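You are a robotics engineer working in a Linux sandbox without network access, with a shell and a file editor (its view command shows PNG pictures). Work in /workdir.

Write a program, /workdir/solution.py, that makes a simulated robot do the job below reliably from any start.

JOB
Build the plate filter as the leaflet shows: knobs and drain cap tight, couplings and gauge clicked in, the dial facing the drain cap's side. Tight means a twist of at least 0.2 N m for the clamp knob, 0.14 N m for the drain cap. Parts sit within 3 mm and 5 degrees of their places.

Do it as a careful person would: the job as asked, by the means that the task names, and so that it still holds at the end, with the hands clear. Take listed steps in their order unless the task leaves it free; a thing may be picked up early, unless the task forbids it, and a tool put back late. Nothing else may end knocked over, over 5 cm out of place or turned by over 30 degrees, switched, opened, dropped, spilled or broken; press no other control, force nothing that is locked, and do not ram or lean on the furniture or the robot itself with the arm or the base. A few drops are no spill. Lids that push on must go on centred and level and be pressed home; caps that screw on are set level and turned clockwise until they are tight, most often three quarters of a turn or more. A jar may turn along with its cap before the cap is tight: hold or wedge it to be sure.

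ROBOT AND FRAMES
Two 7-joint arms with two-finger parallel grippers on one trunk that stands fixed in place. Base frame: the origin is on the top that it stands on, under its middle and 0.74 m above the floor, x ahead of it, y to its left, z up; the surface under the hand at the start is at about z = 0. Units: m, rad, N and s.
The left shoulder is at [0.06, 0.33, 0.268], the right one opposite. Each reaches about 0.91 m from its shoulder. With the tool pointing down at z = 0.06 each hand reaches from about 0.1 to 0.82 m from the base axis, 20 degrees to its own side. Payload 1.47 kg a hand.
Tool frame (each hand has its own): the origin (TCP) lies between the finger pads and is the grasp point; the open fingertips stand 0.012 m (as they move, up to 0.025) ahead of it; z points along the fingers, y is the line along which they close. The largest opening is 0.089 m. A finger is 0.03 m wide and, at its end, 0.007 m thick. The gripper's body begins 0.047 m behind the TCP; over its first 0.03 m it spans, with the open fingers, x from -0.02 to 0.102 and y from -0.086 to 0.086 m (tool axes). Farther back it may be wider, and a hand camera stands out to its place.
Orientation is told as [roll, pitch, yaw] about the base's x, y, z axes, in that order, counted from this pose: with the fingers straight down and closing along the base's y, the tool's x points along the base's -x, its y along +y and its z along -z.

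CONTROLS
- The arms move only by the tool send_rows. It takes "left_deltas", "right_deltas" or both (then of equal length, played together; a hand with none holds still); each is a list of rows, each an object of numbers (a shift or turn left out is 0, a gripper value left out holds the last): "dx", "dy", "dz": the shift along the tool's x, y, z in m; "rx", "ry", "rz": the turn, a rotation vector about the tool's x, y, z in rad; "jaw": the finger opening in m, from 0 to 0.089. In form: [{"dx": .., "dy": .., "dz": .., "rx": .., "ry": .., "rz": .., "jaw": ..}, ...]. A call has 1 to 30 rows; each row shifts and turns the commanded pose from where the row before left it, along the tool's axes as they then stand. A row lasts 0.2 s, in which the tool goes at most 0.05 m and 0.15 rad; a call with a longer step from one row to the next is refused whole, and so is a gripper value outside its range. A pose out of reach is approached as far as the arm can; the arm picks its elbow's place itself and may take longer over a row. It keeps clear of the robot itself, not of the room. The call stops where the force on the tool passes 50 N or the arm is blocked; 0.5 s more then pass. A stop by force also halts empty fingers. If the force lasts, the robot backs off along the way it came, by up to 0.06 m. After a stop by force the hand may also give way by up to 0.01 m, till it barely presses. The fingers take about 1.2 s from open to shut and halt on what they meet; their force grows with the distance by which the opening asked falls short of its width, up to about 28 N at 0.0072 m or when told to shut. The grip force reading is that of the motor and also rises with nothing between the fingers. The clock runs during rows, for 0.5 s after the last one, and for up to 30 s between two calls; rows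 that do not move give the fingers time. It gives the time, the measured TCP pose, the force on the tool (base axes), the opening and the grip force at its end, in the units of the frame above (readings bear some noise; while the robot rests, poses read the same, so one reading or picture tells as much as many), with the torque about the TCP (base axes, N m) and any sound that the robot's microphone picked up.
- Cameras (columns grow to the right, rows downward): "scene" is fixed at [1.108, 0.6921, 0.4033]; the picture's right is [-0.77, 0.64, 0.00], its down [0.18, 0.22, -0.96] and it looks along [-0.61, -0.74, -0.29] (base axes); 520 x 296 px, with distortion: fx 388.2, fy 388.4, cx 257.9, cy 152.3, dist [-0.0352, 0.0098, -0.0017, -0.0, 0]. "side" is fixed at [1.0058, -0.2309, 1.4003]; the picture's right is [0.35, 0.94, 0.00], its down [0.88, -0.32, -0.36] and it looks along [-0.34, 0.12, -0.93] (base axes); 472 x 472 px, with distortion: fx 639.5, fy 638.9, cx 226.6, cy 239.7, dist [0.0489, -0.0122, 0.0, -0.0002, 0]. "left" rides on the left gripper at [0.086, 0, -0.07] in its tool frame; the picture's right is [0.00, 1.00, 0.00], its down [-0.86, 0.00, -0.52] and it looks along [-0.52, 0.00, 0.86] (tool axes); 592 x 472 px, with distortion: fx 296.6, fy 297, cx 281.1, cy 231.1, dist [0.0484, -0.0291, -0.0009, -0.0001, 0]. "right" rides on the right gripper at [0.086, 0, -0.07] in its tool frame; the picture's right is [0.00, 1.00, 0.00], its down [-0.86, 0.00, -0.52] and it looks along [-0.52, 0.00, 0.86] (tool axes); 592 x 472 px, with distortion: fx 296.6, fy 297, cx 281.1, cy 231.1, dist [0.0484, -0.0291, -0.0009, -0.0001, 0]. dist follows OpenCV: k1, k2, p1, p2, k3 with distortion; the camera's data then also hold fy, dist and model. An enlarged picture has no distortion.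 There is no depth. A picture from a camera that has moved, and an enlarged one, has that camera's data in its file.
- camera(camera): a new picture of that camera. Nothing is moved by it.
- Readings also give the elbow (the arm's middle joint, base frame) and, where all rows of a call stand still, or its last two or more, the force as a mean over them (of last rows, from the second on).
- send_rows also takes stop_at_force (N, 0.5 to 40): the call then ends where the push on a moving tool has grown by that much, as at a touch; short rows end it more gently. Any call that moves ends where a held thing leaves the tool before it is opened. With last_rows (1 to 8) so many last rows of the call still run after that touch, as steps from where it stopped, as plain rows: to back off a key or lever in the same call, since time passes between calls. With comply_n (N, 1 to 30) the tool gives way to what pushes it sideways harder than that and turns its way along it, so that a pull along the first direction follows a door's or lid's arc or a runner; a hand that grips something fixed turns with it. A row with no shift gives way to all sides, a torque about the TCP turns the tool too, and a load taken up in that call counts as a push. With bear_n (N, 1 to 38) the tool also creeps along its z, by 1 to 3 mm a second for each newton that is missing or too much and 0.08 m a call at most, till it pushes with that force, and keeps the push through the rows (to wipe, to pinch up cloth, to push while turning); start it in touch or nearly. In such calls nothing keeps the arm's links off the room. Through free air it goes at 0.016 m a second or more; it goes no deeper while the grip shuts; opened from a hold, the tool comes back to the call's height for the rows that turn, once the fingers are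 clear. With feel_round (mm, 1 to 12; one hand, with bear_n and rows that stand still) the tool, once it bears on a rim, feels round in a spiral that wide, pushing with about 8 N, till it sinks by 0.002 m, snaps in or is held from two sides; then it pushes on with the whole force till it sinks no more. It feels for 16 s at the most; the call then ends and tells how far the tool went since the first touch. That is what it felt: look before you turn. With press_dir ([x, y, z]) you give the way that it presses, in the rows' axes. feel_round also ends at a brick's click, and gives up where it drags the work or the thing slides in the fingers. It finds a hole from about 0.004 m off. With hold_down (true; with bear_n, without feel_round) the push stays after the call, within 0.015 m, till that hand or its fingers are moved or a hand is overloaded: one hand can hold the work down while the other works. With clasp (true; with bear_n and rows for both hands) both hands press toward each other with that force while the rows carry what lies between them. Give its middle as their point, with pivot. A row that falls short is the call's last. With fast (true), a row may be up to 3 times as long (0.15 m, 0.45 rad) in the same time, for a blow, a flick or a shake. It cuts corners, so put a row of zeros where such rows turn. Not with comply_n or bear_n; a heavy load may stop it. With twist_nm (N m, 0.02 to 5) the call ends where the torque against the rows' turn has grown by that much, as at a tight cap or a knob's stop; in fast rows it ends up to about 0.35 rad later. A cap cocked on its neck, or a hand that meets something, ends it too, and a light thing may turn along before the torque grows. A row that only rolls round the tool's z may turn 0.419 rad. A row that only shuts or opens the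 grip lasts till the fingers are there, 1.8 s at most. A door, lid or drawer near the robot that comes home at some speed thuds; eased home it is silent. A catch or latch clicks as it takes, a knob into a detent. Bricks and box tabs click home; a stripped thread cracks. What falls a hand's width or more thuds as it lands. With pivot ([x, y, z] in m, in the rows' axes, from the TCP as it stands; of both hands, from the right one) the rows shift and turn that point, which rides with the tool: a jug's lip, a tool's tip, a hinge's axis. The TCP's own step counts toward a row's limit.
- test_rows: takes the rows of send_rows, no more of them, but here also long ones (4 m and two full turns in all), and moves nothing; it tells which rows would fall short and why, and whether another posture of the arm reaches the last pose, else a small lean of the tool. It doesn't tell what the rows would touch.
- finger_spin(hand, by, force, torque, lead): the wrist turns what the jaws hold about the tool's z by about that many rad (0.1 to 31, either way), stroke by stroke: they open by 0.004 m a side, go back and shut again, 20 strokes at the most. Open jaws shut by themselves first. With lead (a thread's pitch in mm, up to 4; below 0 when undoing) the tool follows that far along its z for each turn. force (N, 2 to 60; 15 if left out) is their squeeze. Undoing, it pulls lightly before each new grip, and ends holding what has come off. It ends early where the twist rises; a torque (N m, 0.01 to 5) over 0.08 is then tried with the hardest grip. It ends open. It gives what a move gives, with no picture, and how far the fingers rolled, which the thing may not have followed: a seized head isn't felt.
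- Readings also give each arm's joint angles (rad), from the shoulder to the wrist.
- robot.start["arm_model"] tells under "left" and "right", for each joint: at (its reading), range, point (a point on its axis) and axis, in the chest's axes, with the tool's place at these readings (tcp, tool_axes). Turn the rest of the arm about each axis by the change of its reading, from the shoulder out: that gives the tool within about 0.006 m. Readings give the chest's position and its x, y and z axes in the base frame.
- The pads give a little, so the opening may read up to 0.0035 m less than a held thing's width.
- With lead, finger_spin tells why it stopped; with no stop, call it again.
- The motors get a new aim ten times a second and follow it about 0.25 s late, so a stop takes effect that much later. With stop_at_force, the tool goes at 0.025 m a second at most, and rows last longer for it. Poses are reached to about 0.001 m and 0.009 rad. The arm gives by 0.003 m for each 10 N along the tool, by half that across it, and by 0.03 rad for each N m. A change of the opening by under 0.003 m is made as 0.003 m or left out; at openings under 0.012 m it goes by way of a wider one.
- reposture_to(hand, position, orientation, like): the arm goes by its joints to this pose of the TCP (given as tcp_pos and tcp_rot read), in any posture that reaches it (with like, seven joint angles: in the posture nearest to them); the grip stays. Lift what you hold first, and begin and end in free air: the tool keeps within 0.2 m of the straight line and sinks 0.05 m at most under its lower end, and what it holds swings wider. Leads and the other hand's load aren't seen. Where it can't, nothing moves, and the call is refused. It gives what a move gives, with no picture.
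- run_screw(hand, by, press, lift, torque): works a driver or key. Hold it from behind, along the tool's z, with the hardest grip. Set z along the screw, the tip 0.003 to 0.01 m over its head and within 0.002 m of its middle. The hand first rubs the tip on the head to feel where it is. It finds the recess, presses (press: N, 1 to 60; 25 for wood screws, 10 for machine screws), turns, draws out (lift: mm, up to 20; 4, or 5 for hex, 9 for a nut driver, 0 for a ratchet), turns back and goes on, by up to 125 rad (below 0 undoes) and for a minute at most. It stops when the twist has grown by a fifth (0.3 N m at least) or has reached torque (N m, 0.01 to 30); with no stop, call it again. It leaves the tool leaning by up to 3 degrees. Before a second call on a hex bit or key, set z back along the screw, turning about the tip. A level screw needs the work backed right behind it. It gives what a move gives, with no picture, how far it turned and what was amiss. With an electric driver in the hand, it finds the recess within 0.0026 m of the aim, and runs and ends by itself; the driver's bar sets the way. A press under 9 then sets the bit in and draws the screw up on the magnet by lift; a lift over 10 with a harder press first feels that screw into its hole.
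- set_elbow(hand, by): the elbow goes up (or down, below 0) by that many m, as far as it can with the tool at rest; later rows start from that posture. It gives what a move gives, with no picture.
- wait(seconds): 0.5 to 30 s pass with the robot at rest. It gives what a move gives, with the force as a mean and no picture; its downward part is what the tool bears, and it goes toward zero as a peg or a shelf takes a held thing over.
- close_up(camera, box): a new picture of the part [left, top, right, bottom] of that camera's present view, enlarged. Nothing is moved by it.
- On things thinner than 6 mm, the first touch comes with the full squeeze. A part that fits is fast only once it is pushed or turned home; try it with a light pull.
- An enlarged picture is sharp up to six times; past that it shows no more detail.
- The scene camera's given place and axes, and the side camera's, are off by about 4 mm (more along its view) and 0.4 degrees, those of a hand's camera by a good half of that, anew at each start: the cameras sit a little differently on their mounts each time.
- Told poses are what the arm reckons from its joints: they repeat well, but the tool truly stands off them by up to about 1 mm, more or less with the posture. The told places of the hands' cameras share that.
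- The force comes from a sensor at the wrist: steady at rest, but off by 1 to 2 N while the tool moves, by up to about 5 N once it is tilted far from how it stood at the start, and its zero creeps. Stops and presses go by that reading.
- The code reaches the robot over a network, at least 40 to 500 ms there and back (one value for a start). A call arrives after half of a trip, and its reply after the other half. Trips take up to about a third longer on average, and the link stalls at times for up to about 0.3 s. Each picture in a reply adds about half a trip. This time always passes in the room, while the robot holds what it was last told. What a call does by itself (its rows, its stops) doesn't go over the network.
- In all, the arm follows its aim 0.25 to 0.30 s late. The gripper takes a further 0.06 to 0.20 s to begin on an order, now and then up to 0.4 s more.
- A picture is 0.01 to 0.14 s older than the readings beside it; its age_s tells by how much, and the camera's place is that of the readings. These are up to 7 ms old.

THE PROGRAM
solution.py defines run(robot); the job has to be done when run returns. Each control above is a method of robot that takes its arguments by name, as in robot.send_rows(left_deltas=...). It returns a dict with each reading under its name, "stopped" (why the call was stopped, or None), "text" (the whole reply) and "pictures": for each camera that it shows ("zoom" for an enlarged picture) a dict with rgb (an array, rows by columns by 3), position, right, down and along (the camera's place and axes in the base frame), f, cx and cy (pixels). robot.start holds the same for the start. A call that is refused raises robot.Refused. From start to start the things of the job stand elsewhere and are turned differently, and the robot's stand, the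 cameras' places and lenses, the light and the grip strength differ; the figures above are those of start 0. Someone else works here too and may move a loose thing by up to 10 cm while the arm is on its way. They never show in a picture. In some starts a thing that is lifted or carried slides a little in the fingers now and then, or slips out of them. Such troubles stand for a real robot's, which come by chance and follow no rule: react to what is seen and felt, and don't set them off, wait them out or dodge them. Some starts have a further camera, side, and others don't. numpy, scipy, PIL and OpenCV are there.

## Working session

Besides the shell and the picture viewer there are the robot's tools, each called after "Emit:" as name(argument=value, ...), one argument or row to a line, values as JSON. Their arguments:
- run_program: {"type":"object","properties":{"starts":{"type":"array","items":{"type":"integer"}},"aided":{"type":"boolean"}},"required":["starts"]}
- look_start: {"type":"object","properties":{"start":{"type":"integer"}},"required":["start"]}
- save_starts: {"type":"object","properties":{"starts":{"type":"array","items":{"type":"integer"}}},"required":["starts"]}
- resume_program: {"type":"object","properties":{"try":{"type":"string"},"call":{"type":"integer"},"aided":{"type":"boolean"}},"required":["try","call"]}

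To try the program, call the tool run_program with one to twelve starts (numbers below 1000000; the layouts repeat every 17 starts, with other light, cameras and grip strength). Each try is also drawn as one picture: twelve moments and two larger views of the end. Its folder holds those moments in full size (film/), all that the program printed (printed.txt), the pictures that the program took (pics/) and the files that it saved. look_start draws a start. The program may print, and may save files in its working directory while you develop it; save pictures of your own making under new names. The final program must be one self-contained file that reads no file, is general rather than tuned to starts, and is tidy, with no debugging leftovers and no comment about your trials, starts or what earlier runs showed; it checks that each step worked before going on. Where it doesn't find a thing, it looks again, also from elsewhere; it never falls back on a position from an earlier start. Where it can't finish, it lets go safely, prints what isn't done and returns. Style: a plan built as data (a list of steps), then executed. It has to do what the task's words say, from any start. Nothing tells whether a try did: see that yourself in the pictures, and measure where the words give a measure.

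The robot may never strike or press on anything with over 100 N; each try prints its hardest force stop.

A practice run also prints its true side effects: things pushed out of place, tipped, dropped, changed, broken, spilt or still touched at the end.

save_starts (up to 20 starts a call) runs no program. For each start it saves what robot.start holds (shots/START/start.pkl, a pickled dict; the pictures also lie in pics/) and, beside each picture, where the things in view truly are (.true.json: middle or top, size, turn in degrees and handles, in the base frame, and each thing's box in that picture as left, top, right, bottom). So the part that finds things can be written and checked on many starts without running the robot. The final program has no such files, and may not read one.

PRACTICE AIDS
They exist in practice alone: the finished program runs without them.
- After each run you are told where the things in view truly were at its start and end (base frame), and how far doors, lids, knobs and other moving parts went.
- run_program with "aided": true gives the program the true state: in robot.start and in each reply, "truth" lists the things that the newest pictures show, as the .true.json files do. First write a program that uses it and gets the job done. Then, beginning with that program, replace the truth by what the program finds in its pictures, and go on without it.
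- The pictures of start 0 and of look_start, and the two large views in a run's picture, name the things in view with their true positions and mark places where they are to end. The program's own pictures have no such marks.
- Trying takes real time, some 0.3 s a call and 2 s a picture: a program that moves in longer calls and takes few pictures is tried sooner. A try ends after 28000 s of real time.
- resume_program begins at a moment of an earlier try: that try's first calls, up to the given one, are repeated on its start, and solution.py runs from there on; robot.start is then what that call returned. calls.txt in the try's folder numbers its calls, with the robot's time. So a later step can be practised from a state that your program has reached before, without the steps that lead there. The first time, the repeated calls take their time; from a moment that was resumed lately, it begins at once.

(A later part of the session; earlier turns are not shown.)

```bash
cd /workdir && python tb.py 6 && cat src/e_arm.py src/g_bench.py
```

```text
# ---------------------------------------------------------------- an arm's links

WRIST, WRIST_OFFSET = np.array([0.0, 0.0, -0.247]), 0.076
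UPPER_ARM, FOREARM, ELBOW_KINK = 0.2977, 0.3512, 0.177
HOUSING = np.array([(share * 0.075 * (1 - t), 0.2 * t) for t in np.linspace(0, 1, 9) for share in (0, 0.5, 1)])      # inward, upward
HOUSING_RADIUS, THIRD_ANGLES = 0.07, np.linspace(-1.35, 0.75, 8)


class Linkage:
    """Foresees an arm's postures, to keep its shoulder off the leaflet's upper edge, which stands close before it."""

    def __init__(self, start, side):
        self.sign = 1 if side == "left" else -1
        self.model = {name: np.array(values) for name, values in start["arm_model"][side].items()}
        self.chest = np.array(start["chest position"])
        self.shoulder, axes = self.chest + self.model["point"][0], self.model["axis"]
        self.swing_sign, self.roll_sign = np.sign([axes[0, 2], axes[6] @ self.model["tool_axes"][2]])
        self.edge = np.array([self.shoulder + 0.11 * heading(-self.sign * a) for a in np.linspace(0, 1.1, 9)])     # till it is seen

    def tool_at(self, joints):
        """The tool's pose at these joint angles, and how it shifts and turns with each of them."""
        model, T, points, axes = self.model, frame(p=self.chest), [], []
        for point, axis, R in zip(model["point"], model["axis"], turn(model["axis"] * (joints - model["at"])[:, None])):
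            points.append(apply(T, point))
            axes.append(T[:3, :3] @ axis)
            T = T @ frame(R, point - R @ point)
        tool = T @ frame(model["tool_axes"].T, model["tcp"])
        return tool, np.hstack([np.cross(axes, tool[:3, 3] - points), axes]).T

    def follow(self, joints, poses):
        """The postures in which rows lead through these poses: the joints take the least step each time."""
        postures = []
        for pose in poses:
            for _ in range(2):
                tool, slopes = self.tool_at(joints)
                miss = np.r_[pose[:3, 3] - tool[:3, 3], rotvec_of(pose[:3, :3] @ tool[:3, :3].T)]
                joints = joints + np.clip(slopes.T @ np.linalg.solve(slopes @ slopes.T + 1e-5 * np.eye(6), miss), -0.5, 0.5)
            postures.append(joints)
        return postures

    def swivels(self, joints, pose):
        """Postures near this one that hold the tool at the same pose."""
        for way in (1, -1):
            posture, step = joints, way * np.linalg.svd(self.tool_at(joints)[1])[2][-1]
            for _ in range(6):
                idle = np.linalg.svd(self.tool_at(posture)[1])[2][-1]
                step = idle * np.sign(idle @ step)
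                posture, = self.follow(posture + 0.25 * step, [pose])
                yield posture

    def forearm(self, pose):
        """Roughly where the forearm ends at a pose of the tool, and the way it points."""
        wrist, along = apply(pose, WRIST), pose[:3, 2]
        way = wrist - self.shoulder
        for _ in range(2):
            end = wrist - WRIST_OFFSET * unit(way - along * (way @ along))
            span = end - self.shoulder
            bend = np.sqrt(max(0.33 ** 2 - span @ span / 4, 0.002))
            way = unit(0.55 * span - bend * unit(np.cross(span, np.cross(Z + 0.2 * self.sign * Y, span))))
        return end, way

    def shoulder_angles(self, end):
        """Several sets of angles of the first three joints with which the forearm ends at a point."""
        x, y, z = end - self.shoulder
        stretch = np.sqrt(x * x + y * y + z * z)
        lift = ELBOW_KINK + np.arccos(np.clip((UPPER_ARM ** 2 + stretch ** 2 - FOREARM ** 2) / (2 * UPPER_ARM * stretch), -1, 1))
        aside = np.arcsin(np.clip(stretch * np.sin(lift) * np.sin(THIRD_ANGLES) / np.hypot(x, y), -1, 1))
        pitch = np.arctan2(np.hypot(x, y) * np.cos(aside), z) - np.arctan2(np.sin(lift) * np.cos(THIRD_ANGLES), np.cos(lift))
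        return np.column_stack([self.swing_sign * np.arctan2(y, x) - aside, pitch, THIRD_ANGLES])

    def edge_gaps(self, postures):
        """The gap between the upper arm and the leaflet's edge in each of these postures."""
        swung, pitch = self.swing_sign * postures[:, 0], postures[:, 1]
        inward = self.sign * np.column_stack([np.sin(swung), -np.cos(swung), 0 * swung])
        upward = np.column_stack([np.cos(swung) * np.sin(pitch), np.sin(swung) * np.sin(pitch), np.cos(pitch)])
        points = self.shoulder + HOUSING @ np.stack([inward, upward], axis=1)
        return cdist(points.reshape(-1, 3), self.edge).reshape(len(postures), -1).min(axis=1) - HOUSING_RADIUS

    def unease(self, postures):
        """For each posture, about 1 if the upper arm nears the leaflet, the elbow hangs to one side or a joint nears its stop."""
        postures = np.array(postures)
        low, high = self.model["range"][:postures.shape[1]].T
        room = np.minimum(postures - low, high - postures).min(axis=1)
        hang = np.abs(np.sin(postures[:, 1]) * np.sin(postures[:, 2]))
        gap, twisted = self.edge_gaps(postures), np.abs(postures[:, 2] + 0.2)
        excess = [(0.026 - gap) / 0.011, (0.007 - gap) / 0.004, (hang - 0.15) / 0.3, twisted - 0.5, (0.25 - room) / 0.12]
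        return np.sum(np.maximum(excess, 0) ** 2, axis=0)


# ---------------------------------------------------------------- an arm with its hand and camera

DOWN = np.diag([-1.0, 1.0, -1.0])
OPEN = 0.089
CAMERA = np.array([0.0857, 0.0, -0.0704])
MOUNT = frame(axes_from(np.array([-0.5171, 0, 0.8559]), -X - 0.6042 * Z), CAMERA)
SIGHT = unit(np.array([-0.34, 0.0, 0.94]))      # a line of sight that passes between and above the fingers
ROLL_LIMIT = 2.75
ROW_NAMES, ROW_SHIFT, ROW_TURN = ("dx", "dy", "dz", "rx", "ry", "rz"), 0.045, 0.135


class Trouble(Exception):
    """Something did not go as planned."""


class Hopeless(Trouble):
    """Trying again would not help."""


class Astray(Trouble):
    """Something near the hand is not where it was thought to be."""


class Slipped(Astray):
    """A part has left the fingers."""


def trouble_with(action, *arguments):
    """Do something. Gives the trouble that it ran into, if any."""
    try:
        action(*arguments)
    except Trouble as trouble:
        return trouble
    return None


def tool_axes(yaw, lean=(0, 0, 0)):
    """The tool pointing down with its camera toward a heading, then leant by a rotation vector."""
    return turn(lean) @ turn(Z * (yaw + np.pi)) @ DOWN


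def yaw_and_lean(R):
    upright = swing(R[:, 2], -Z)
    x = upright @ R[:, 0]
    return np.arctan2(x[1], x[0]), -rotvec_of(upright)


def looking_at(point, R, distance):
    """The tool's pose that has a point in the clear part of its camera's view."""
    return frame(R, point - R @ (CAMERA + SIGHT * distance))


def apart(a, b):
    """The distance and the angle between two poses."""
    step = inverse(a) @ b
    return np.linalg.norm(step[:3, 3]), np.linalg.norm(rotvec_of(step[:3, :3]))


def row_between(a, b):
    step = inverse(a) @ b
    return dict(zip(ROW_NAMES, map(float, (*step[:3, 3], *rotvec_of(step[:3, :3])))))


class Arm(Linkage):
    def __init__(self, robot, side):
        super().__init__(robot.start, side)
        self.robot, self.side = robot, side
        self.mount_error, self.gains, self.lens = np.eye(4), 1.0, robot.start["pictures"][side]
        self.parking = frame(tool_axes(-self.sign * 0.6), (0.33, self.sign * 0.47, 0.37))
        self.load = None        # the Part in the fingers, with its pose in the tool's frame
        self.jaw, self.shunned, self.rested = OPEN, [], True
        self.read(robot.start)
        self.aim = self.pose

    def read(self, reply):
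        def reading(name):
            return np.array(reply[f"{self.side}_{name}"], float)
        self.pose = frame(Rotation.from_euler("xyz", reading("tcp_rot")).as_matrix() @ DOWN, reading("tcp_pos"))
        self.force, self.twist, self.opening = reading("ft_force"), reading("ft_torque")[2], float(reading("width"))
        self.joints, self.elbow, self.reply = reading("joint angles"), reading("elbow"), reply
        self.roll = self.roll_sign * self.joints[6]
        x, y, _ = self.forearm(self.pose)[1] @ self.pose[:3, :3]
        self.roll_bias = self.roll + np.arctan2(y, x)

    def call(self, control, **arguments):
        try:
            self.read(getattr(self.robot, control)(**arguments))
        except self.robot.Refused as refusal:
            raise Trouble(f"the {self.side} arm can't do that: {refusal}") from refusal
        self.aim, self.rested = self.pose, False

    def rest(self):
        """Let the arm come quite to rest."""
        if not self.rested:
            aim = self.aim
            self.call("wait", seconds=0.5)
            self.aim, self.rested = aim, True

    def send(self, rows, **options):
        """Play rows. Gives False if the call ended early."""
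        self.call("send_rows", **{f"{self.side}_deltas": rows}, **options)
        self.jaw = rows[-1].get("jaw", self.jaw)
        if self.load and ("left the tool" in (self.reply["stopped"] or "") or self.opening < self.jaw + MM):
            raise Slipped(f"the {self.load.kind.name} slipped out of the fingers")
        return not self.reply["stopped"]

    def roll_at(self, pose, way=None):
        """The angle of the last joint at a pose; close to the present one, its reading is the guide."""
        x, y, _ = (self.forearm(pose)[1] if way is None else way) @ pose[:3, :3]
        close = np.linalg.norm(pose[:3, 3] - self.pose[:3, 3]) < 0.17 and pose[:3, 2] @ self.pose[:3, 2] > 0.85
        return wrapped(close * self.roll_bias - np.arctan2(y, x))

    def strain(self, pose):
        """How awkward a pose is for this arm: about 1 near a limit, infinite beyond it."""
        lean = np.arccos(np.clip(-pose[2, 2], -1, 1))
        if lean > 1.36:
            return np.inf
        end, way = self.forearm(pose)
        stretch, roll, straight = np.linalg.norm(end - self.shoulder), abs(self.roll_at(pose, way)), way @ pose[:3, 2]
        if not 0.2 < stretch < 0.638 or roll > 2.9 or straight > 0.97:
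            return np.inf
        unease = self.unease(self.shoulder_angles(end)).min()
        if unease > 20:
            return np.inf
        excess = np.maximum([(stretch - 0.56) / 0.07, (roll - 2.1) / 0.6, (straight - 0.8) / 0.13], 0)
        failures = sum(np.all(np.less(apart(pose, other), (0.03, 0.2))) for other in self.shunned)
        return float(excess @ excess + 0.3 * lean ** 2 + 0.2 * stretch + unease + failures)

    def between(self, a, b, shift, angle):
        """Poses from a to b in steps of at most this size; the hand turns the way round that its wrist allows."""
        (yaw_a, lean_a), (yaw_b, lean_b) = yaw_and_lean(a[:3, :3]), yaw_and_lean(b[:3, :3])
        spin, way = yaw_b - yaw_a, b[:3, 3] - a[:3, 3]
        near = np.linalg.norm(way[:2]) < 0.1 and apart(a, b)[1] < 0.3
        wanted = 0.0 if near else self.roll_at(a) - self.roll_at(b)
        spin += 2 * np.pi * np.round((wanted - spin) / (2 * np.pi))
        turned = np.hypot(spin, 1.4 * np.linalg.norm(lean_b - lean_a))
        count = int(np.ceil(max(np.linalg.norm(way) / shift, turned / angle, 1e-3)))
        return [frame(tool_axes(yaw_a + t * spin, lean_a + t * (lean_b - lean_a)), a[:3, 3] + t * way)
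                for t in np.arange(1, count + 1) / count]

    def path(self, stops, shift, angle, pause=0):
        """The poses of a way through these stops, resting at each corner for so many rows."""
        poses = [self.aim]
        for stop in stops:
            if max(apart(poses[-1], stop)) > 1e-5:
                poses += [poses[-1]] * pause * (len(poses) > 1) + self.between(poses[-1], stop, shift, angle)
        return poses

    def can_follow(self, stops):
        """Whether the robot says that it reaches all along these stops."""
        paths = (self.path(stops, 1.0, angle) for angle in (0.4, 0.6, 0.9, 1.4, 2.5))
        poses = next(path for path in paths if len(path) <= 31)
        rows = [row_between(a, b) for a, b in itertools.pairwise(poses)]
        try:
            return not rows or "fall short" not in self.robot.test_rows(**{f"{self.side}_deltas": rows})["text"]
        except self.robot.Refused:
            return False

    def play(self, poses, jaw=None, **options):
        rows = [row_between(a, b) | ({} if jaw is None else {"jaw": float(jaw)}) for a, b in itertools.pairwise(poses)]
        if through := self.send(rows, **options):
            self.expect(poses[-1])
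        return through

    def move(self, *stops, jaw=None, shift=ROW_SHIFT, **options):
        """Go through these poses. Gives False if a force ended the move early."""
        poses = self.path(stops, shift, ROW_TURN)
        return all(self.play(poses[k:k + 31], jaw, **options) for k in range(0, len(poses) - 1, 30))

    def roam(self, stops, jaw=None, then=()):
        """Go through these poses in short legs, each in a posture that suits it; the last also suits the poses to follow."""
        poses = self.path(stops, ROW_SHIFT, ROW_TURN, pause=1)
        while len(poses) > 1:
            leg = list(itertools.takewhile(
                lambda pose: angle_between(pose[:3, 2], poses[0][:3, 2]) < 0.5 and apart(pose, poses[0])[1] < 1.7, poses[:31]))
            poses = poses[len(leg) - 1:]
            if self.swivel_for(leg[::-2][::-1] + list(then if len(poses) == 1 else ())):
                plumb = list(itertools.takewhile(lambda pose: np.allclose(pose[:2], leg[0][:2]), leg[:-1]))
                leg = leg[len(plumb) - 1:]
                self.move(leg[0])
            if not self.play(leg, jaw):
                return False
        return True

    def expect(self, pose):
        """Note that the arm was told to hold this pose, unless it stays away from it even when given time."""
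        def arrived():
            return np.all(np.less(apart(pose, self.pose), (1.7 * MM, 0.02)))
        if not arrived():
            self.rest()
        if arrived():
            self.aim = pose

    def is_at(self, pose):
        return np.all(np.less(apart(self.pose, pose), (5 * MM, 0.05)))

    def parked(self):
        return apart(self.pose, self.parking)[0] < 0.03

    def settle(self, pose, finely=False):
        """Trim away what the arm misses a pose by; finely, by the place that the camera tells."""
        for _ in range(3):
            if np.all(np.less(apart(pose, self.pose), (0.3 * MM, 0.006) if finely else (0.8 * MM, 0.008))):
                break
            self.aim = self.pose
            self.move(pose)
            if finely:
                self.look(pose[:3, 3], 0.05)

    def reposture(self, pose, like=None):
        """Go by the joints, into the posture nearest to the one given or else into an easy one."""
        if like is None:
            choices = self.shoulder_angles(self.forearm(pose)[0])
            like = (*choices[np.argmin(self.unease(choices))], 1.9, 0, 1.3, self.roll_sign * self.roll_at(pose))
        self.call("reposture_to", hand=self.side, position=pose[:3, 3].tolist(), like=[float(q) for q in like],
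< truncated lines 307-326 >
...eposture, high, best)
        return True

    def set_jaw(self, opening):
        aim = self.aim
        self.send([{"jaw": float(np.clip(opening, 0, OPEN))}])
        self.aim = aim

    def carried(self, tool):
        """The load, if any, as a shape with its pose when the tool is at this pose."""
        return [(self.load.kind.shape, tool @ self.load.pose)] if self.load else []

    def height_over(self, pose):
        return self.pose[2, 3] - pose[2, 3]

    def picture(self, box):
        """An enlarged picture, taken at rest. Its camera's place tells the hand's pose more finely than the readings do."""
        self.rest()
        for _ in range(3):
            zoom = self.robot.close_up(camera=self.side, box=[int(v) for v in box])["pictures"]["zoom"]
            before, self.pose = self.pose, camera_pose(zoom) @ inverse(MOUNT)
            if apart(before, self.pose)[0] < 1.5 * MM:
                break
        return View(zoom, self.mount_error, self.pose, self.opening, self.gains)

    def look(self, point, radius):
        """An enlarged picture of a ball round a point."""
        lens, size = self.lens, np.array(self.lens["rgb"].shape[1::-1])
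        *across, depth = apply(inverse(self.pose @ MOUNT), point)
        depth = max(depth, 0.02)
        middle = lens["f"] * np.array(across) / depth + (lens["cx"], lens["cy"])
        half = np.clip(lens["f"] * radius / depth, size[1] / 12, size[1] / 2) * size / size[1]
        middle = np.clip(middle, half, size - half)
        return self.picture([*(middle - half), *(middle + half)])

    def panorama(self):
        """Two enlarged pictures that together show all that lies above the fingers."""
        height, width = self.lens["rgb"].shape[:2]
        return [self.picture([left, 0, left + 0.575 * width, 0.575 * height]) for left in (0, 0.425 * width)]


# ---------------------------------------------------------------- the bench: what is where, and getting about

CLEARANCE = 12 * MM
STANDING = np.array([1.5 * MM, 1.5 * MM, 0.4 * MM, 0.001, 0.001, 0.02])
SURE, LIKELY = 0.5, 0.38      # scores of a fit


def overhead(yaw, lean=0.35):
    """The tool's axes with its camera toward a heading; the default lean makes the camera look straight down."""
    return tool_axes(yaw, lean * np.cross(-Z, heading(yaw)))


def eye_of(tool):
    return apply(tool, CAMERA)


class Bench:
    def __init__(self, robot):
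        self.arms = [Arm(robot, "left"), Arm(robot, "right")]
        self.base = self.mat = self.leaflet = None
        self.loose, self.built, self.mistakes, self.lost = [], [], [], []

    def things(self, without=None):
        parts = [(p.kind.shape, p.pose) for p in self.loose + self.built if p is not without]
        return [(BASE, self.base), *parts]

    def clutter(self, without=None):
        boards = [self.leaflet] if self.leaflet is not None else [self.mat @ at(-140, y) for y in (-200, 200)]
        room = [(ROOM, self.mat), (MAT_SHAPE, self.mat)] + [(LEAFLET, board @ LEAFLET_LEAN) for board in boards]
        return Clutter(room + self.things(without))

    def set_base(self, pose):
        """Take note of where the base stands now; what is built on it goes along."""
        level = frame(axes_from(Z, pose[:3, 1]), (*pose[:2, 3], self.mat[2, 3]))
        for part in self.built:
            part.pose = level @ inverse(self.base) @ part.pose
        self.base = level

    def built_at(self, kind, seat):
        """The part that has been put in a seat, if any."""
        place, within = apply(self.base, seat[:3, 3]), (0.01 if kind.family in ("plate", "pad") else 0.02)
        return next((p for p in self.built if p.kind is kind and np.linalg.norm(p.pose[:3, 3] - place) < within), None)

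    # ---- moving

    def park(self, arm):
        if not arm.parked():
            self.travel(arm, arm.parking, OPEN)

    def go(self, arm, goal, jaw=None, then=()):
        """Up, across and down to a pose, ready for the poses to follow, with the other arm out of the way."""
        for each in self.arms:
            if each is not arm:
                self.park(each)
        self.travel(arm, goal, jaw, then)

    def travel(self, arm, goal, jaw, then=()):
        clutter, opening = self.clutter(), max(arm.opening, jaw or 0)
        for height in np.arange(0.06, 0.42, 0.02):
            a, b = (raised(pose, max(height - pose[2, 3], 0)) for pose in (arm.aim, goal))
            if all(clutter.gaps(arm, pose, opening, arm.load)[0] > CLEARANCE for pose in [a, *arm.between(a, b, 0.015, 0.15)]):
                break
        if jaw is not None and jaw > arm.opening and apart(a, arm.aim)[0] > 0.01:
            arm.move(a)
        if apart(arm.aim, goal)[0] > 0.06 or apart(arm.aim, goal)[1] > 0.4:
            if not arm.can_follow([a, b, goal]):
                arm.move(raised(a, max(0.3 - a[2, 3], 0)))
                a = b = raised(b, max(0.25 - b[2, 3], 0))
                if trouble := trouble_with(arm.reposture, b):
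                    arm.shunned.append(goal)
                    raise trouble
        if arm.roam([a, b, goal], jaw, then) and not arm.is_at(goal):
            arm.move(goal)
        if not arm.is_at(goal):
            arm.shunned.append(goal)
            raise Trouble(f"the {arm.side} hand did not get to where it was sent")

    # ---- looking

    def viewpoints(self, arm, point, distance, near, without=None, leans=(0.35, 0, -0.3)):
        """Clear poses from which an arm's camera sees a point, those most like another pose first."""
        clutter, hiding, yaw = self.clutter(), self.clutter(without), yaw_and_lean(near[:3, :3])[0]
        poses = [looking_at(point, overhead(yaw + spin, lean), distance + farther)
                 for spin in spread(12) for lean in leans for farther in (0, 0.06)]
        costs = [arm.strain(pose) + 0.3 * abs(arm.roll_at(pose) - arm.roll_at(near)) + 0.4 * apart(pose, near)[1]
                 + 5 * (np.linalg.norm(eye_of(pose) - point) - distance) for pose in poses]
        for k in np.argsort(costs):
            if np.isfinite(costs[k]) and clutter.gaps(arm, poses[k], OPEN, arm.load)[0] > CLEARANCE + 3 * MM:
                if hiding.in_sight(point, eye_of(poses[k])):
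                    yield poses[k]

    def look_from(self, arm, pose, point, radius, without=None, jaw=OPEN):
        self.go(arm, pose, jaw)
        view = arm.look(point, radius)
        view.in_the_way = self.things(without)
        return view

    def look_twice(self, arm, point, radius, near, without=None, distance=0.17, jaw=OPEN):
        """Pictures of a place from two sides; the hand ends up turned much like a given pose."""
        poses = self.viewpoints(arm, point, distance, near, without)
        last = next(poses, None)
        if last is None:
            raise Trouble("no view of the place")
        aside = itertools.islice((p for p in poses if angle_between(eye_of(p) - point, eye_of(last) - point) > 0.45), 4)
        first = sorted(aside, key=lambda pose: abs(arm.roll_at(pose) - arm.roll))[:1]
        return [self.look_from(arm, pose, point, radius, without, jaw) for pose in (*first, last)]

    def nearest_arm(self, point):
        return min(self.arms, key=lambda arm: flat_distance(arm.shoulder, point))

    def arm_for(self, point):
        """The arm that is at a place already, or else the nearest."""
        return next((arm for arm in self.arms if flat_distance(arm.pose[:3, 3], point) < 0.12), self.nearest_arm(point))

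    # ---- finding the base and the parts

    def locate_base(self):
        arm, other = self.arms
        for each in self.arms:
            each.move(raised(each.aim, max(0.33 - each.aim[2, 3], 0)), jaw=OPEN)
        other.roam([other.parking])
        height, width = arm.lens["rgb"].shape[:2]
        for x, y, yaw in ((0.53, 0.03, 0), (0.5, 0.03, -0.8), (0.45, -0.12, -0.4), (0.55, 0.2, 0), (0.4, 0.1, 0.5)):
            arm.roam([looking_at(np.array([x, y, 0]), overhead(yaw), 0.41)])
            views = [arm.picture([0.15 * width, 0, 0.85 * width, 0.7 * height]), *arm.panorama()]
            base, score = find_base(views)
            if score > SURE:
                self.base = self.mat = frame(axes_from(Z, base[:3, 1]), (*base[:2, 3], MAT_THICKNESS * MM))
                return
        raise Trouble("the base is not to be seen")

    def recover_base(self, arm):
        """Find the base afresh, from farther off. Gives how it has moved."""
        before, middle = self.base, apply(self.base, (0.03, 0, 0.04))
        views = self.look_twice(arm, middle, 0.17, arm.pose, distance=0.28, jaw=None)
        for view in views:
            view.in_the_way = arm.carried(view.tool)
        fits = []
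        for guess in (pose for pose in (before, find_base(views)[0]) if pose is not None):
            for view in views:
                view.in_the_way = arm.carried(view.tool) + [(p.kind.shape, guess @ inverse(before) @ p.pose) for p in self.built]
            fits.append(fit(BASE, guess, views, STANDING * (4, 4, 1, 1, 1, 3)))
        base, score = max(fits, key=lambda f: f[1])
        if score < LIKELY:
            raise Trouble("the base is not to be seen")
        self.set_base(base)
        return self.base @ inverse(before)

    def calibrate(self, arm):
        """Learn how a hand's camera sits on its mount, from pictures taken all round that have the base now left, now right."""
        middle = apply(self.base, (0.02, 0, 0.04))
        ahead = np.arctan2(*(middle - arm.shoulder)[1::-1])
        looks = ((-2.0, 0.3, 0.11), (-1.2, 0, 0.11), (-0.4, 0.65, -0.11), (0.4, 0.35, 0.11), (1.2, 0, -0.11), (2.0, 0.45, -0.11))
        poses = [looking_at(middle, overhead(ahead + spin, lean), 0.27) @ frame(p=Y * aside) for spin, lean, aside in looks]
        views = [self.look_from(arm, pose, middle, 0.115) for pose in poses[::-1 if arm.roll > 0 else 1] if arm.strain(pose) < 2]
        if len(views) < 3:
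            raise Trouble(f"the {arm.side} camera can't get round the base")
        for view in views:
            view.in_the_way = []
        trials = []
        for spin, shift in ((0, 0), (-0.012, 0), (0.012, 0), (0, 2.5 * MM), (0, -2.5 * MM)):
            for view in views:
                view.camera = view.told
            base, score = fit(BASE, shifted(spun(self.base, spin), X * shift), views, STANDING, COARSE, calibrate=True)
            trials.append((score, base, inverse(views[0].told) @ views[0].camera))
        score, base, mount_error = max(trials, key=lambda trial: trial[0])
        if score < SURE:
            raise Trouble(f"the {arm.side} camera gives no clear picture of the base")
        arm.mount_error, arm.gains = mount_error, mat_gains(views, self.mat)
        self.set_base(base)
        self.mat = self.base

    def scan(self, arm, height=0.36, offset=0.0):
        """Pictures of an arm's side of the bench, taken from straight above."""
        places = [apply(self.mat, (0.03 + offset, y + offset, 0)) for y in np.linspace(-0.37, 0.41, 7)]
        views = []
        for place in sorted((p for p in places if self.nearest_arm(p) is arm), key=lambda p: arm.sign * p[1]):
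            poses = [looking_at(place, overhead(yaw), height) for yaw in (-np.pi / 2, np.pi / 2)]
            pose = min(poses, key=lambda p: arm.strain(p) + 0.3 * abs(arm.roll_at(p) - arm.roll))
            self.go(arm, raised(pose, max(0.05 - self.clutter().gaps(arm, pose, OPEN)[0] - 0.02, 0) * 3), OPEN)
            views += arm.panorama()
        return views

    def survey(self):
        self.locate_base()
        views = []
        for arm in self.arms:
            self.calibrate(arm)
            views += self.scan(arm)
        self.leaflet = find_leaflet(views, self.mat)
        for arm in self.arms if self.leaflet is not None else ():
            arm.edge = apply(self.leaflet @ LEAFLET_LEAN, LEAFLET_EDGE)
        self.take_stock(views)
        if self.missing():
            self.take_stock([view for arm in self.arms[::-1] for view in self.scan(arm, 0.3, 0.04)])

    def missing(self):
        return [kind for kind in KINDS.values() if sum(p.kind is kind for p in self.loose + self.built) < kind.count]

    def take_stock(self, views, least=0.42):
        """Look in these pictures for the parts whose places aren't known; a fit has to score at least so much."""
        for view in views:
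            view.in_the_way = [(BASE, self.base)] + [(p.kind.shape, p.pose) for p in self.built]
        for part in find_parts(views, self.missing(), self.base, self.leaflet, self.loose + self.built, least):
            doubted = any(p.kind is part.kind and flat_distance(p.middle, part.middle) < 0.01 and part.score < p.score + 0.1
                          for p in self.mistakes)
            if part.kind in self.missing() and not doubted:
                self.loose.append(part)

    def search_round(self, place):
        """Look for what is missing about the place where it was last known to be."""
        arm, place = self.nearest_arm(place), np.array([*place[:2], self.mat[2, 3]])
        views, eyes = [], []
        for pose in self.viewpoints(arm, place + Z * 0.05, 0.27, arm.pose):
            if all(np.linalg.norm(eye_of(pose) - eye) > 0.13 for eye in eyes):
                self.go(arm, pose, OPEN)
                views += arm.panorama()
                eyes.append(eye_of(pose))
            if len(eyes) == 3:
                break
        self.take_stock(views)

    def stock_of(self, kind):
        """The loose parts of a kind, after a search for any that are lost."""
        while self.lost:
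            self.search_round(self.lost.pop())
        for height, offset, least in ((0.33, 0.0, 0.38), (0.27, -0.04, 0.3)):
            if not any(p.kind is kind for p in self.loose):
                self.take_stock([view for arm in self.arms for view in self.scan(arm, height, offset)], least)
                self.mistakes.clear()
        parts = [p for p in self.loose if p.kind is kind]
        if not parts:
            raise Hopeless(f"no {kind.name} is to be seen")
        return parts

    def examine(self, arm, part, near, jaw):
        """Measure a loose part from close by. Gives False, and forgets it, if it isn't there."""
        kind = part.kind
        views = self.look_twice(arm, part.middle, kind.shape.reach + 0.02, near, part, jaw=jaw)
        level = apply(part.pose, kind.shape.skin)[:, 2].min()
        guesses = (part.pose, recognise(kind, part.middle, views, level, 0.014).pose)
        seen = polished(max((measure(kind, guess, views) for guess in guesses), key=lambda p: p.score), views)
        if seen.score < LIKELY:
            self.loose.remove(part)
            self.mistakes.append(part)
            self.lost.append(part.middle)
            return False
        part.pose, part.score = levelled(seen.pose), seen.score
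        afloat, = self.clutter(part).distance(part.pose[None, :3, 3])
        if kind.family == "pad" and abs(afloat) < 2 * MM:
            part.pose = raised(part.pose, -afloat)
        return True
```

```bash
cd /workdir && cat src/h_routes.py src/i_carry.py
```

```text
# ---------------------------------------------------------------- choosing how a part gets to its place

LET_GO_ABOVE = {"pad": 2.6 * MM, "coupling": 6 * MM, "gauge": 4 * MM}      # the fingers needn't fit lower than this
DETOUR_COST = 2.0


@dataclass(eq=False)
class Route:
    """One hand takes a part up and puts it down: in its seat, or else on the mat."""
    part: Part
    pick: Hold
    put: Hold
    seat: np.ndarray
    final: bool
    cost: float


def pick_hold(clutter, arm, grip, kind, pose):
    return best_hold(clutter, arm, grip, pose, spins_of(kind, pose), (WIDE, NARROW))


def seat_hold(clutter, arm, grip, kind, seat, picked_at):
    """The hold that puts a part in its seat: a knob with room left to turn it, the gauge facing the right way."""
    def bias(spin):
        if kind.family == "knob":
            return 0.5 * abs(arm.roll_at(spun(seat, spin) @ grip.tool) + 2.0)
        return 2 * (kind.family == "gauge") * angle_between(heading(spin), heading(picked_at))
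    spins = spread(24) if kind.family in ("knob", "gauge") else SPINS[kind.family]
    return best_hold(clutter, arm, grip, raised(seat, LET_GO_ABOVE.get(kind.family, 0)), picked_at + spins, (NARROW,), bias)


def direct_route(bench, part, seat, arms):
    kind, clutter, best = part.kind, bench.clutter(part), None
    for grip, arm in itertools.product(sorted(GRIPS[kind.family], key=lambda g: g.cost), arms):
        bound = best.cost - 0.3 if best else np.inf
        if grip.cost > bound:
            break
        pick = pick_hold(clutter, arm, grip, kind, squared_up(kind, part.pose))
        put = pick and grip.cost + pick.cost < bound and seat_hold(clutter, arm, grip, kind, seat, pick.spin)
        if put and (not best or grip.cost + pick.cost + put.cost < best.cost):
            best = Route(part, pick, put, seat, True, grip.cost + pick.cost + put.cost)
    return best


def free_spots(bench, clutter, kind):
    """Places on the mat with room for a part, well apart; first those that both arms reach with ease."""
    grid = itertools.product(range(MAT[0] + 35, MAT[1] - 34, 12), range(MAT[2] + 35, MAT[3] - 34, 12), [0])
    grid = apply(bench.mat, np.array(list(grid)) * MM)
    grid = grid[clutter.distance(grid + Z * 4 * MM) > 3 * MM]
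    standing = clutter.cloud[clutter.cloud[:, 2] > bench.mat[2, 3] + 2 * MM]
    room = KDTree(standing[:, :2]).query(grid[:, :2])[0] - kind.shape.reach
    stretch = np.max([np.linalg.norm(grid - arm.shoulder, axis=1) for arm in bench.arms], axis=0)
    spots = []
    for k in np.argsort(stretch - 4 * np.minimum(room, 0.03)):
        if room[k] > 5 * MM and all(flat_distance(grid[k], spot) > 0.045 for spot in spots):
            spots.append(grid[k])
    return spots


def lying_at(kind, R, spot):
    pose = resting(kind, R, spot, spot[2] + 0.5 * MM)
    return squared_up(kind, shifted(pose, (spot - apply(pose, kind.shape.middle)) * LEVEL))


def best_few(holds, count):
    """The best few holds of each arm, with the hand leant in as many ways as there are."""
    chosen = {}
    for hold in sorted(filter(None, holds), key=lambda hold: hold.cost + hold.grip.cost):
        chosen.setdefault(hold.arm, {}).setdefault(tuple(hold.grip.tool[:3, 0].round(2)), hold)
    return [hold for ways in chosen.values() for hold in list(ways.values())[:count]]


def onward_holds(bench, clutter, kind, seat, spot):
    """Holds that lead on from the mat: to the seat, or at a higher cost to standing upright on a spot."""
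    facing = np.pi * (kind.family == "gauge")
    seating = best_few((seat_hold(clutter, arm, g, kind, seat, facing)
                        for arm in bench.arms for g in GRIPS[kind.family] if g.cost < 1.2), 2)
    upright = lying_at(kind, np.eye(3), spot)
    righting = best_few((best_hold(clutter, arm, g, upright, SPINS[kind.family], (NARROW,))
                         for arm in bench.arms for g in SPARE_GRIPS.get(kind.family, []) if kind.family in ("knob", "cap")), 2)
    return seating + [replace(hold, cost=hold.cost + 2 * DETOUR_COST) for hold in righting]


def detour(bench, part, seat, arms):
    """A route to a spot on the mat from which the part can go on."""
    kind, clutter = part.kind, bench.clutter(part)
    usable, spots = GRIPS[kind.family] + SPARE_GRIPS.get(kind.family, []), free_spots(bench, clutter, kind)[:14]
    firsts = best_few((pick_hold(clutter, arm, g, kind, squared_up(kind, part.pose)) for arm in arms for g in usable), 5)
    if not firsts or not spots:
        return None
    lasts, best = onward_holds(bench, clutter, kind, seat, spots[0]), None
    for tried, spot in enumerate(spots):
        for pose in (lying_at(kind, R, spot) for R in rests(kind)):
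            if tilt_of(pose) > tilt_of(part.pose) + 0.6 and kind.family not in ("coupling", "gauge"):
                continue
            onward = ((last, pick_hold(clutter, last.arm, last.grip, kind, pose)) for last in lasts
                      if not best or last.cost + last.grip.cost < best.cost - 0.5)
            rest = min((last.cost + last.grip.cost + pick.cost for last, pick in onward if pick), default=np.inf)
            for pick in firsts:
                cost = rest + pick.cost + pick.grip.cost
                if cost < (best.cost - 0.2 if best else np.inf):
                    put = best_hold(clutter, pick.arm, pick.grip, pose, spins_of(kind, pose), (NARROW,))
                    if put and (not best or cost + put.cost < best.cost):
                        best = Route(part, pick, put, pose, False, cost + put.cost)
        if best and best.cost < 3 + 2 * tried:
            break
    return best


def best_route(bench, parts, seat, arms):
    """The easiest way for one of these parts toward a seat, or None."""
    routes = [route for part in parts if (route := direct_route(bench, part, seat, arms))]
    if min((route.cost for route in routes), default=np.inf) > DETOUR_COST + 2:
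        routes += [route for part in parts if (route := detour(bench, part, seat, arms))]
    return min(routes, key=lambda route: route.cost + DETOUR_COST * (not route.final), default=None)


# ---------------------------------------------------------------- carrying a part to its seat

SQUEEZE = {"pad": 4 * MM}
SHORT = {"plate": 1.8 * MM, "head": 2 * MM, "pad": 6.5 * MM, "knob": 1.5 * MM, "cap": 2.5 * MM,
         "coupling": PLUG * MM - 5 * MM, "gauge": PLUG * MM - 5 * MM}     # a part that gets this near its seat is in it
PLAY = {"plate": (3.2, 2.6, 2.4, 0.05), "cap": (3.2, 3.5, 2.4, 0.12), "knob": (4, 12, 3, 0.15),      # across, below, above, tilt
        "coupling": (5, 3, 11, 0.3), "gauge": (5, 3, 11, 0.3)}
STACKED = ("plate", "pad", "head")
IN_HAND = np.array([1.5 * MM, 0.7 * MM, 1.0 * MM, 0.01, 0.05, 0.03])
NUDGES = [0 * X] + [radius * heading(angle) for radius in (0.7 * MM, 1.3 * MM) for angle in np.radians([0, 180, 120, 300, 60, 240])]
TOUCH = 3.5
GIVE_DOWN, GIVE_ACROSS = 0.6 * MM, 0.15 * MM      # by which the arm yields for each newton


def reach_down(bench, arm, tool, opening, above=0.035):
    """Bring the open fingers down to a pose, feeling for anything in their way."""
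    bench.go(arm, raised(tool, above), opening, [tool])
    arm.settle(raised(tool, above))
    for _ in range(2):
        if arm.move(tool, shift=4 * MM, stop_at_force=TOUCH + 1) or arm.height_over(tool) < 1.5 * MM:
            return
    arm.shunned.append(tool)
    raise Astray("something is in the fingers' way")


def withdraw(arm, opening, by=0.035):
    arm.load = None
    arm.set_jaw(opening)
    arm.move(raised(arm.aim, by), shift=12 * MM)


def take(bench, part, hold):
    arm, width = hold.arm, hold.grip.width
    reach_down(bench, arm, hold.tool, hold.opening)
    arm.set_jaw(width - SQUEEZE.get(part.kind.family, 7.5 * MM))
    if not -3 * MM < arm.opening - width < 3.5 * MM:
        arm.shunned.append(hold.tool)
        raise Trouble(f"the fingers missed the {part.kind.name}")
    held = inverse(arm.pose) @ squared_up(part.kind, part.pose)
    bench.loose.remove(part)
    arm.load = Part(part.kind, shifted(held, -Y * (inverse(arm.pose) @ hold.tool)[1, 3]))
    arm.move(raised(arm.aim, 0.03), shift=10 * MM)


def check_load(bench, arm):
    """Measure how the load sits in the fingers now: it may slide and pivot, and the gauge may roll on its rim."""
    kind, pose = arm.load.kind, arm.pose @ arm.load.pose
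    view = arm.look(apply(pose, kind.shape.middle), kind.shape.reach + 0.008)
    view.in_the_way = bench.things()
    axes, rolls = axes_from(pose[:3, 2], arm.pose[:3, 1]), kind.family == "gauge"
    slack = IN_HAND * (1, 1, 1, 1 + 9 * rolls, 1, 1)
    best = fit(kind.shape, pose, [view], slack, COARSE[1 - rolls:], axes)
    for shift, pivot in itertools.product((0, 4 * MM, -4 * MM), (0, 0.2, -0.2)) if best[1] < SURE + 0.08 else ():
        guess = arm.pose @ frame(turn(Y * pivot), X * shift) @ arm.load.pose
        trial = fit(kind.shape, guess, [view], 2 * slack, COARSE, axes)
        if trial[1] > best[1] + 0.07:
            best = trial
    if best[1] > LIKELY:
        arm.load.pose = inverse(arm.pose) @ best[0]


def check_base(bench, arm, place):
    """Measure the base from here, or the head if the place is on it. Gives how that differs from what was known."""
    head = next((p for p in bench.built if p.kind.family == "head" and flat_distance(p.middle, place) < 0.02), None)
    shape, known = (head.kind.shape, head.pose) if head else (BASE, bench.base)
    view = arm.look(place, 0.07 if head else 0.1)
    view.in_the_way = bench.things(head)[1:] + arm.carried(arm.pose)
    seen, score = fit(shape, known, [view], STANDING, COARSE[1:])
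    if score < LIKELY:
        return bench.recover_base(arm)
    change = seen @ inverse(known)
    bench.set_base(change @ bench.base)
    return change


def lower(arm, tool, short):
    """Lower the load gently; where it catches, try a hair to one side, away from what pushes it. Gives whether it got there."""
    centre, zero = raised(tool, -0.5 * MM), arm.force
    for nudge in NUDGES:
        goal = shifted(centre, nudge)
        if nudge.any():
            arm.move(raised(goal, arm.height_over(goal) + 1.2 * MM), shift=2 * MM)
            centre = shifted(centre, (arm.force - zero) * LEVEL * GIVE_ACROSS)
        arm.move(goal, shift=3 * MM, stop_at_force=TOUCH)
        if arm.height_over(tool) < short:
            return True
    return False


def feel_in(arm, tool, short):
    """Lower the load onto the rim of its seat and feel round till it sinks in. Gives whether it did."""
    arm.move(tool, shift=3 * MM, stop_at_force=TOUCH)
    if arm.height_over(tool) > short:
        arm.send([{"dz": 0.0}], bear_n=9, feel_round=3, press_dir=(-Z @ arm.pose[:3, :3]).tolist())
    return arm.height_over(tool) < short


def put_down(bench, route):
    """Line the load up over its seat by eye and lower it there. The fingers stay shut."""
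    arm, kind = route.put.arm, route.part.kind
    on_base = inverse(bench.base) @ spun(route.seat, route.put.spin - route.pick.spin)
    on_rods = route.final and kind.family in ("plate", "head")
    above = (ROD_TOP + 8) * MM - on_base[2, 3] if on_rods else 0.022
    tool = spun(route.seat, route.put.spin) @ route.put.grip.tool
    bench.go(arm, raised(tool, above), then=[tool])
    for _ in range(3):
        check_load(bench, arm)
        seat = bench.base @ on_base
        if route.final:
            seat = check_base(bench, arm, seat[:3, 3]) @ seat
        tool = seat @ inverse(arm.load.pose)
        if apart(tool, route.put.tool)[1] > 0.1 and bench.clutter().gaps(arm, tool, route.put.opening)[0] < 0:
            raise Trouble(f"the {kind.name} has turned in the fingers")
        if apart(raised(tool, above), arm.pose)[0] > 0.01:
            bench.go(arm, raised(tool, above))
            continue
        arm.settle(raised(tool, above), finely=route.final)
        way_in = feel_in if route.final and kind.family not in STACKED else lower
        if way_in(arm, tool, SHORT[kind.family] if route.final else 10 * MM):
            return
        arm.move(raised(arm.aim, above - arm.height_over(tool)), shift=8 * MM)
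    raise Trouble(f"the {kind.name} would not go down into place")


def let_go(arm, parts, width):
    part = Part(arm.load.kind, arm.pose @ arm.load.pose)
    parts.append(part)
    withdraw(arm, width + NARROW)
    return part


def sight(bench, arm, part, twice=False):
    """Measure a part on the filter; one that stands up from it is looked at aslant."""
    kind, point, slack = part.kind, part.middle, LOOSE * (0.3, 0.3, 0.3, 0.2, 0.2, 1)
    if twice:
        views = bench.look_twice(arm, point, kind.shape.reach + 0.012, arm.pose, part)
    else:
        leans = (0.35, 0, -0.3) if kind.family in STACKED else (-0.1, -0.3)
        pose = next(bench.viewpoints(arm, point, 0.17, arm.pose, part, leans), arm.pose)
        views = [bench.look_from(arm, pose, point, kind.shape.reach + 0.012, part)]
    spins = (0, -0.35, 0.35) if kind.family in ("knob", "gauge") else (0,)
    return max((measure(kind, spun(part.pose, spin), views, COARSE, slack) for spin in spins), key=lambda p: p.score), views


def is_seated(seen, seat):
    across, below, above, tilt = PLAY.get(seen.kind.family, PLAY["plate"])
    height = (seen.pose[2, 3] - seat[2, 3]) / MM
    return seen.score > LIKELY and flat_distance(seen.pose[:3, 3], seat[:3, 3]) < across * MM and -below < height < above and tilt_of(seen.pose) < tilt


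def confirm_seated(bench, arm, part, seat):
    """See that a part that was let go of lies in its seat. If not, it counts as loose again."""
    for twice in (False, True):
        seen, views = sight(bench, arm, part, twice)
        if is_seated(seen, seat):
            part.pose = raised(seen.pose, (seat[2, 3] - seen.pose[2, 3]) * (part.kind.family in STACKED))
            return
    bench.built.remove(part)
    seen = max(seen, recognise(part.kind, part.middle, views, seat[2, 3], 0.012), key=lambda p: p.score)
    if seen.score > SURE:
        bench.loose.append(seen)
    else:
        bench.lost.append(part.middle)
    raise Trouble(f"the {part.kind.name} did not stay in its seat")


def in_seat(bench, kind, seat):
    """The part in a seat, if any. One that has gone missing may have dropped into it, or onto it."""
    if bench.built_at(kind, seat) is None and kind in bench.missing():
        pose = bench.base @ seat
        seen, views = sight(bench, bench.arm_for(pose[:3, 3]), Part(kind, pose), twice=True)
        seen = max(seen, recognise(kind, seen.middle, views, pose[2, 3], 0.012), key=lambda p: p.score)
        if seen.score > SURE + 0.05 and (is_seated(seen, pose) or seen.pose[2, 3] > pose[2, 3]):
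            (bench.built if is_seated(seen, pose) else bench.loose).append(seen)
    return bench.built_at(kind, seat)


def choose_route(bench, kind, seat):
    """The way for a part of this kind, planned anew once the part has been seen from close by."""
    for _ in range(5):
        parts = bench.stock_of(kind)
        route = best_route(bench, parts, seat, bench.arms)
        part = route.part if route else min(parts, key=lambda p: p.score)
        arm = route.pick.arm if route else bench.nearest_arm(part.middle)
        if bench.examine(arm, part, route.pick.tool if route else arm.pose, max(route.pick.opening if route else 0, 0.05)):
            if route := best_route(bench, [part], seat, [arm]):
                return route
    raise Trouble(f"there is no clear way to take the {kind.name} to its place")


def bring(bench, kind, seat):
    """Get a part into its seat, by way of the mat if need be. Gives the route, with the part still held."""
    for _ in range(5):
        route = choose_route(bench, kind, bench.base @ seat)
        take(bench, route.part, route.pick)
        put_down(bench, route)
        if route.final:
            return route
        let_go(route.put.arm, bench.loose, route.put.grip.width)
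    raise Trouble(f"the {kind.name} won't lie so that it can be fitted")


def fit_part(bench, kind, seat):
    """Lay a part in its seat and see that it stays there."""
    part = in_seat(bench, kind, seat)
    arm = bench.arm_for(apply(bench.base, seat[:3, 3]))
    if part is None:
        put = bring(bench, kind, seat).put
        arm, part = put.arm, let_go(put.arm, bench.built, put.grip.width)
    confirm_seated(bench, arm, part, bench.base @ seat)


def seated(bench, kind, seat):
    """The part in a seat; if it has come out, it is fitted again."""
    if bench.built_at(kind, seat) is None:
        fit_part(bench, kind, seat)
    return bench.built_at(kind, seat)


def lay_aside(bench, arm):
    """Put the load down on a free spot of the mat, turned as it would rest there."""
    kind, clutter = arm.load.kind, bench.clutter()
    now = arm.pose @ arm.load.pose
    hold = Grip(inverse(arm.load.pose), arm.opening, 0)
    for spot in free_spots(bench, clutter, kind):
        for R in sorted(rests(kind), key=lambda R: np.linalg.norm(rotvec_of(R.T @ now[:3, :3]))):
            pose = lying_at(kind, R, spot)
            put = best_hold(clutter, arm, hold, pose, spins_of(kind, pose), (NARROW,))
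            if put and put.cost < 2.5:
                bench.go(arm, raised(put.tool, 0.022))
                arm.move(raised(put.tool, -2 * MM), shift=3 * MM, stop_at_force=TOUCH)
                let_go(arm, bench.loose, arm.opening)
                return
    raise Trouble(f"there is no room to put the {kind.name} down")


def clear_hands(bench, trouble):
    """After trouble: get the hands up and empty, and note where things may have gone astray."""
    for arm in (arm for arm in bench.arms if not arm.parked()):
        if arm.load and not isinstance(trouble, Slipped):
            try:
                lay_aside(bench, arm)
                continue
            except Slipped:
                pass
            except Trouble:
                arm.move(raised(arm.aim, -arm.aim[2, 3]), shift=5 * MM, stop_at_force=TOUCH)
        if arm.load or isinstance(trouble, Astray):
            bench.lost.append(arm.pose[:3, 3])
        withdraw(arm, max(arm.opening, arm.jaw + 7.5 * MM) + NARROW)
```

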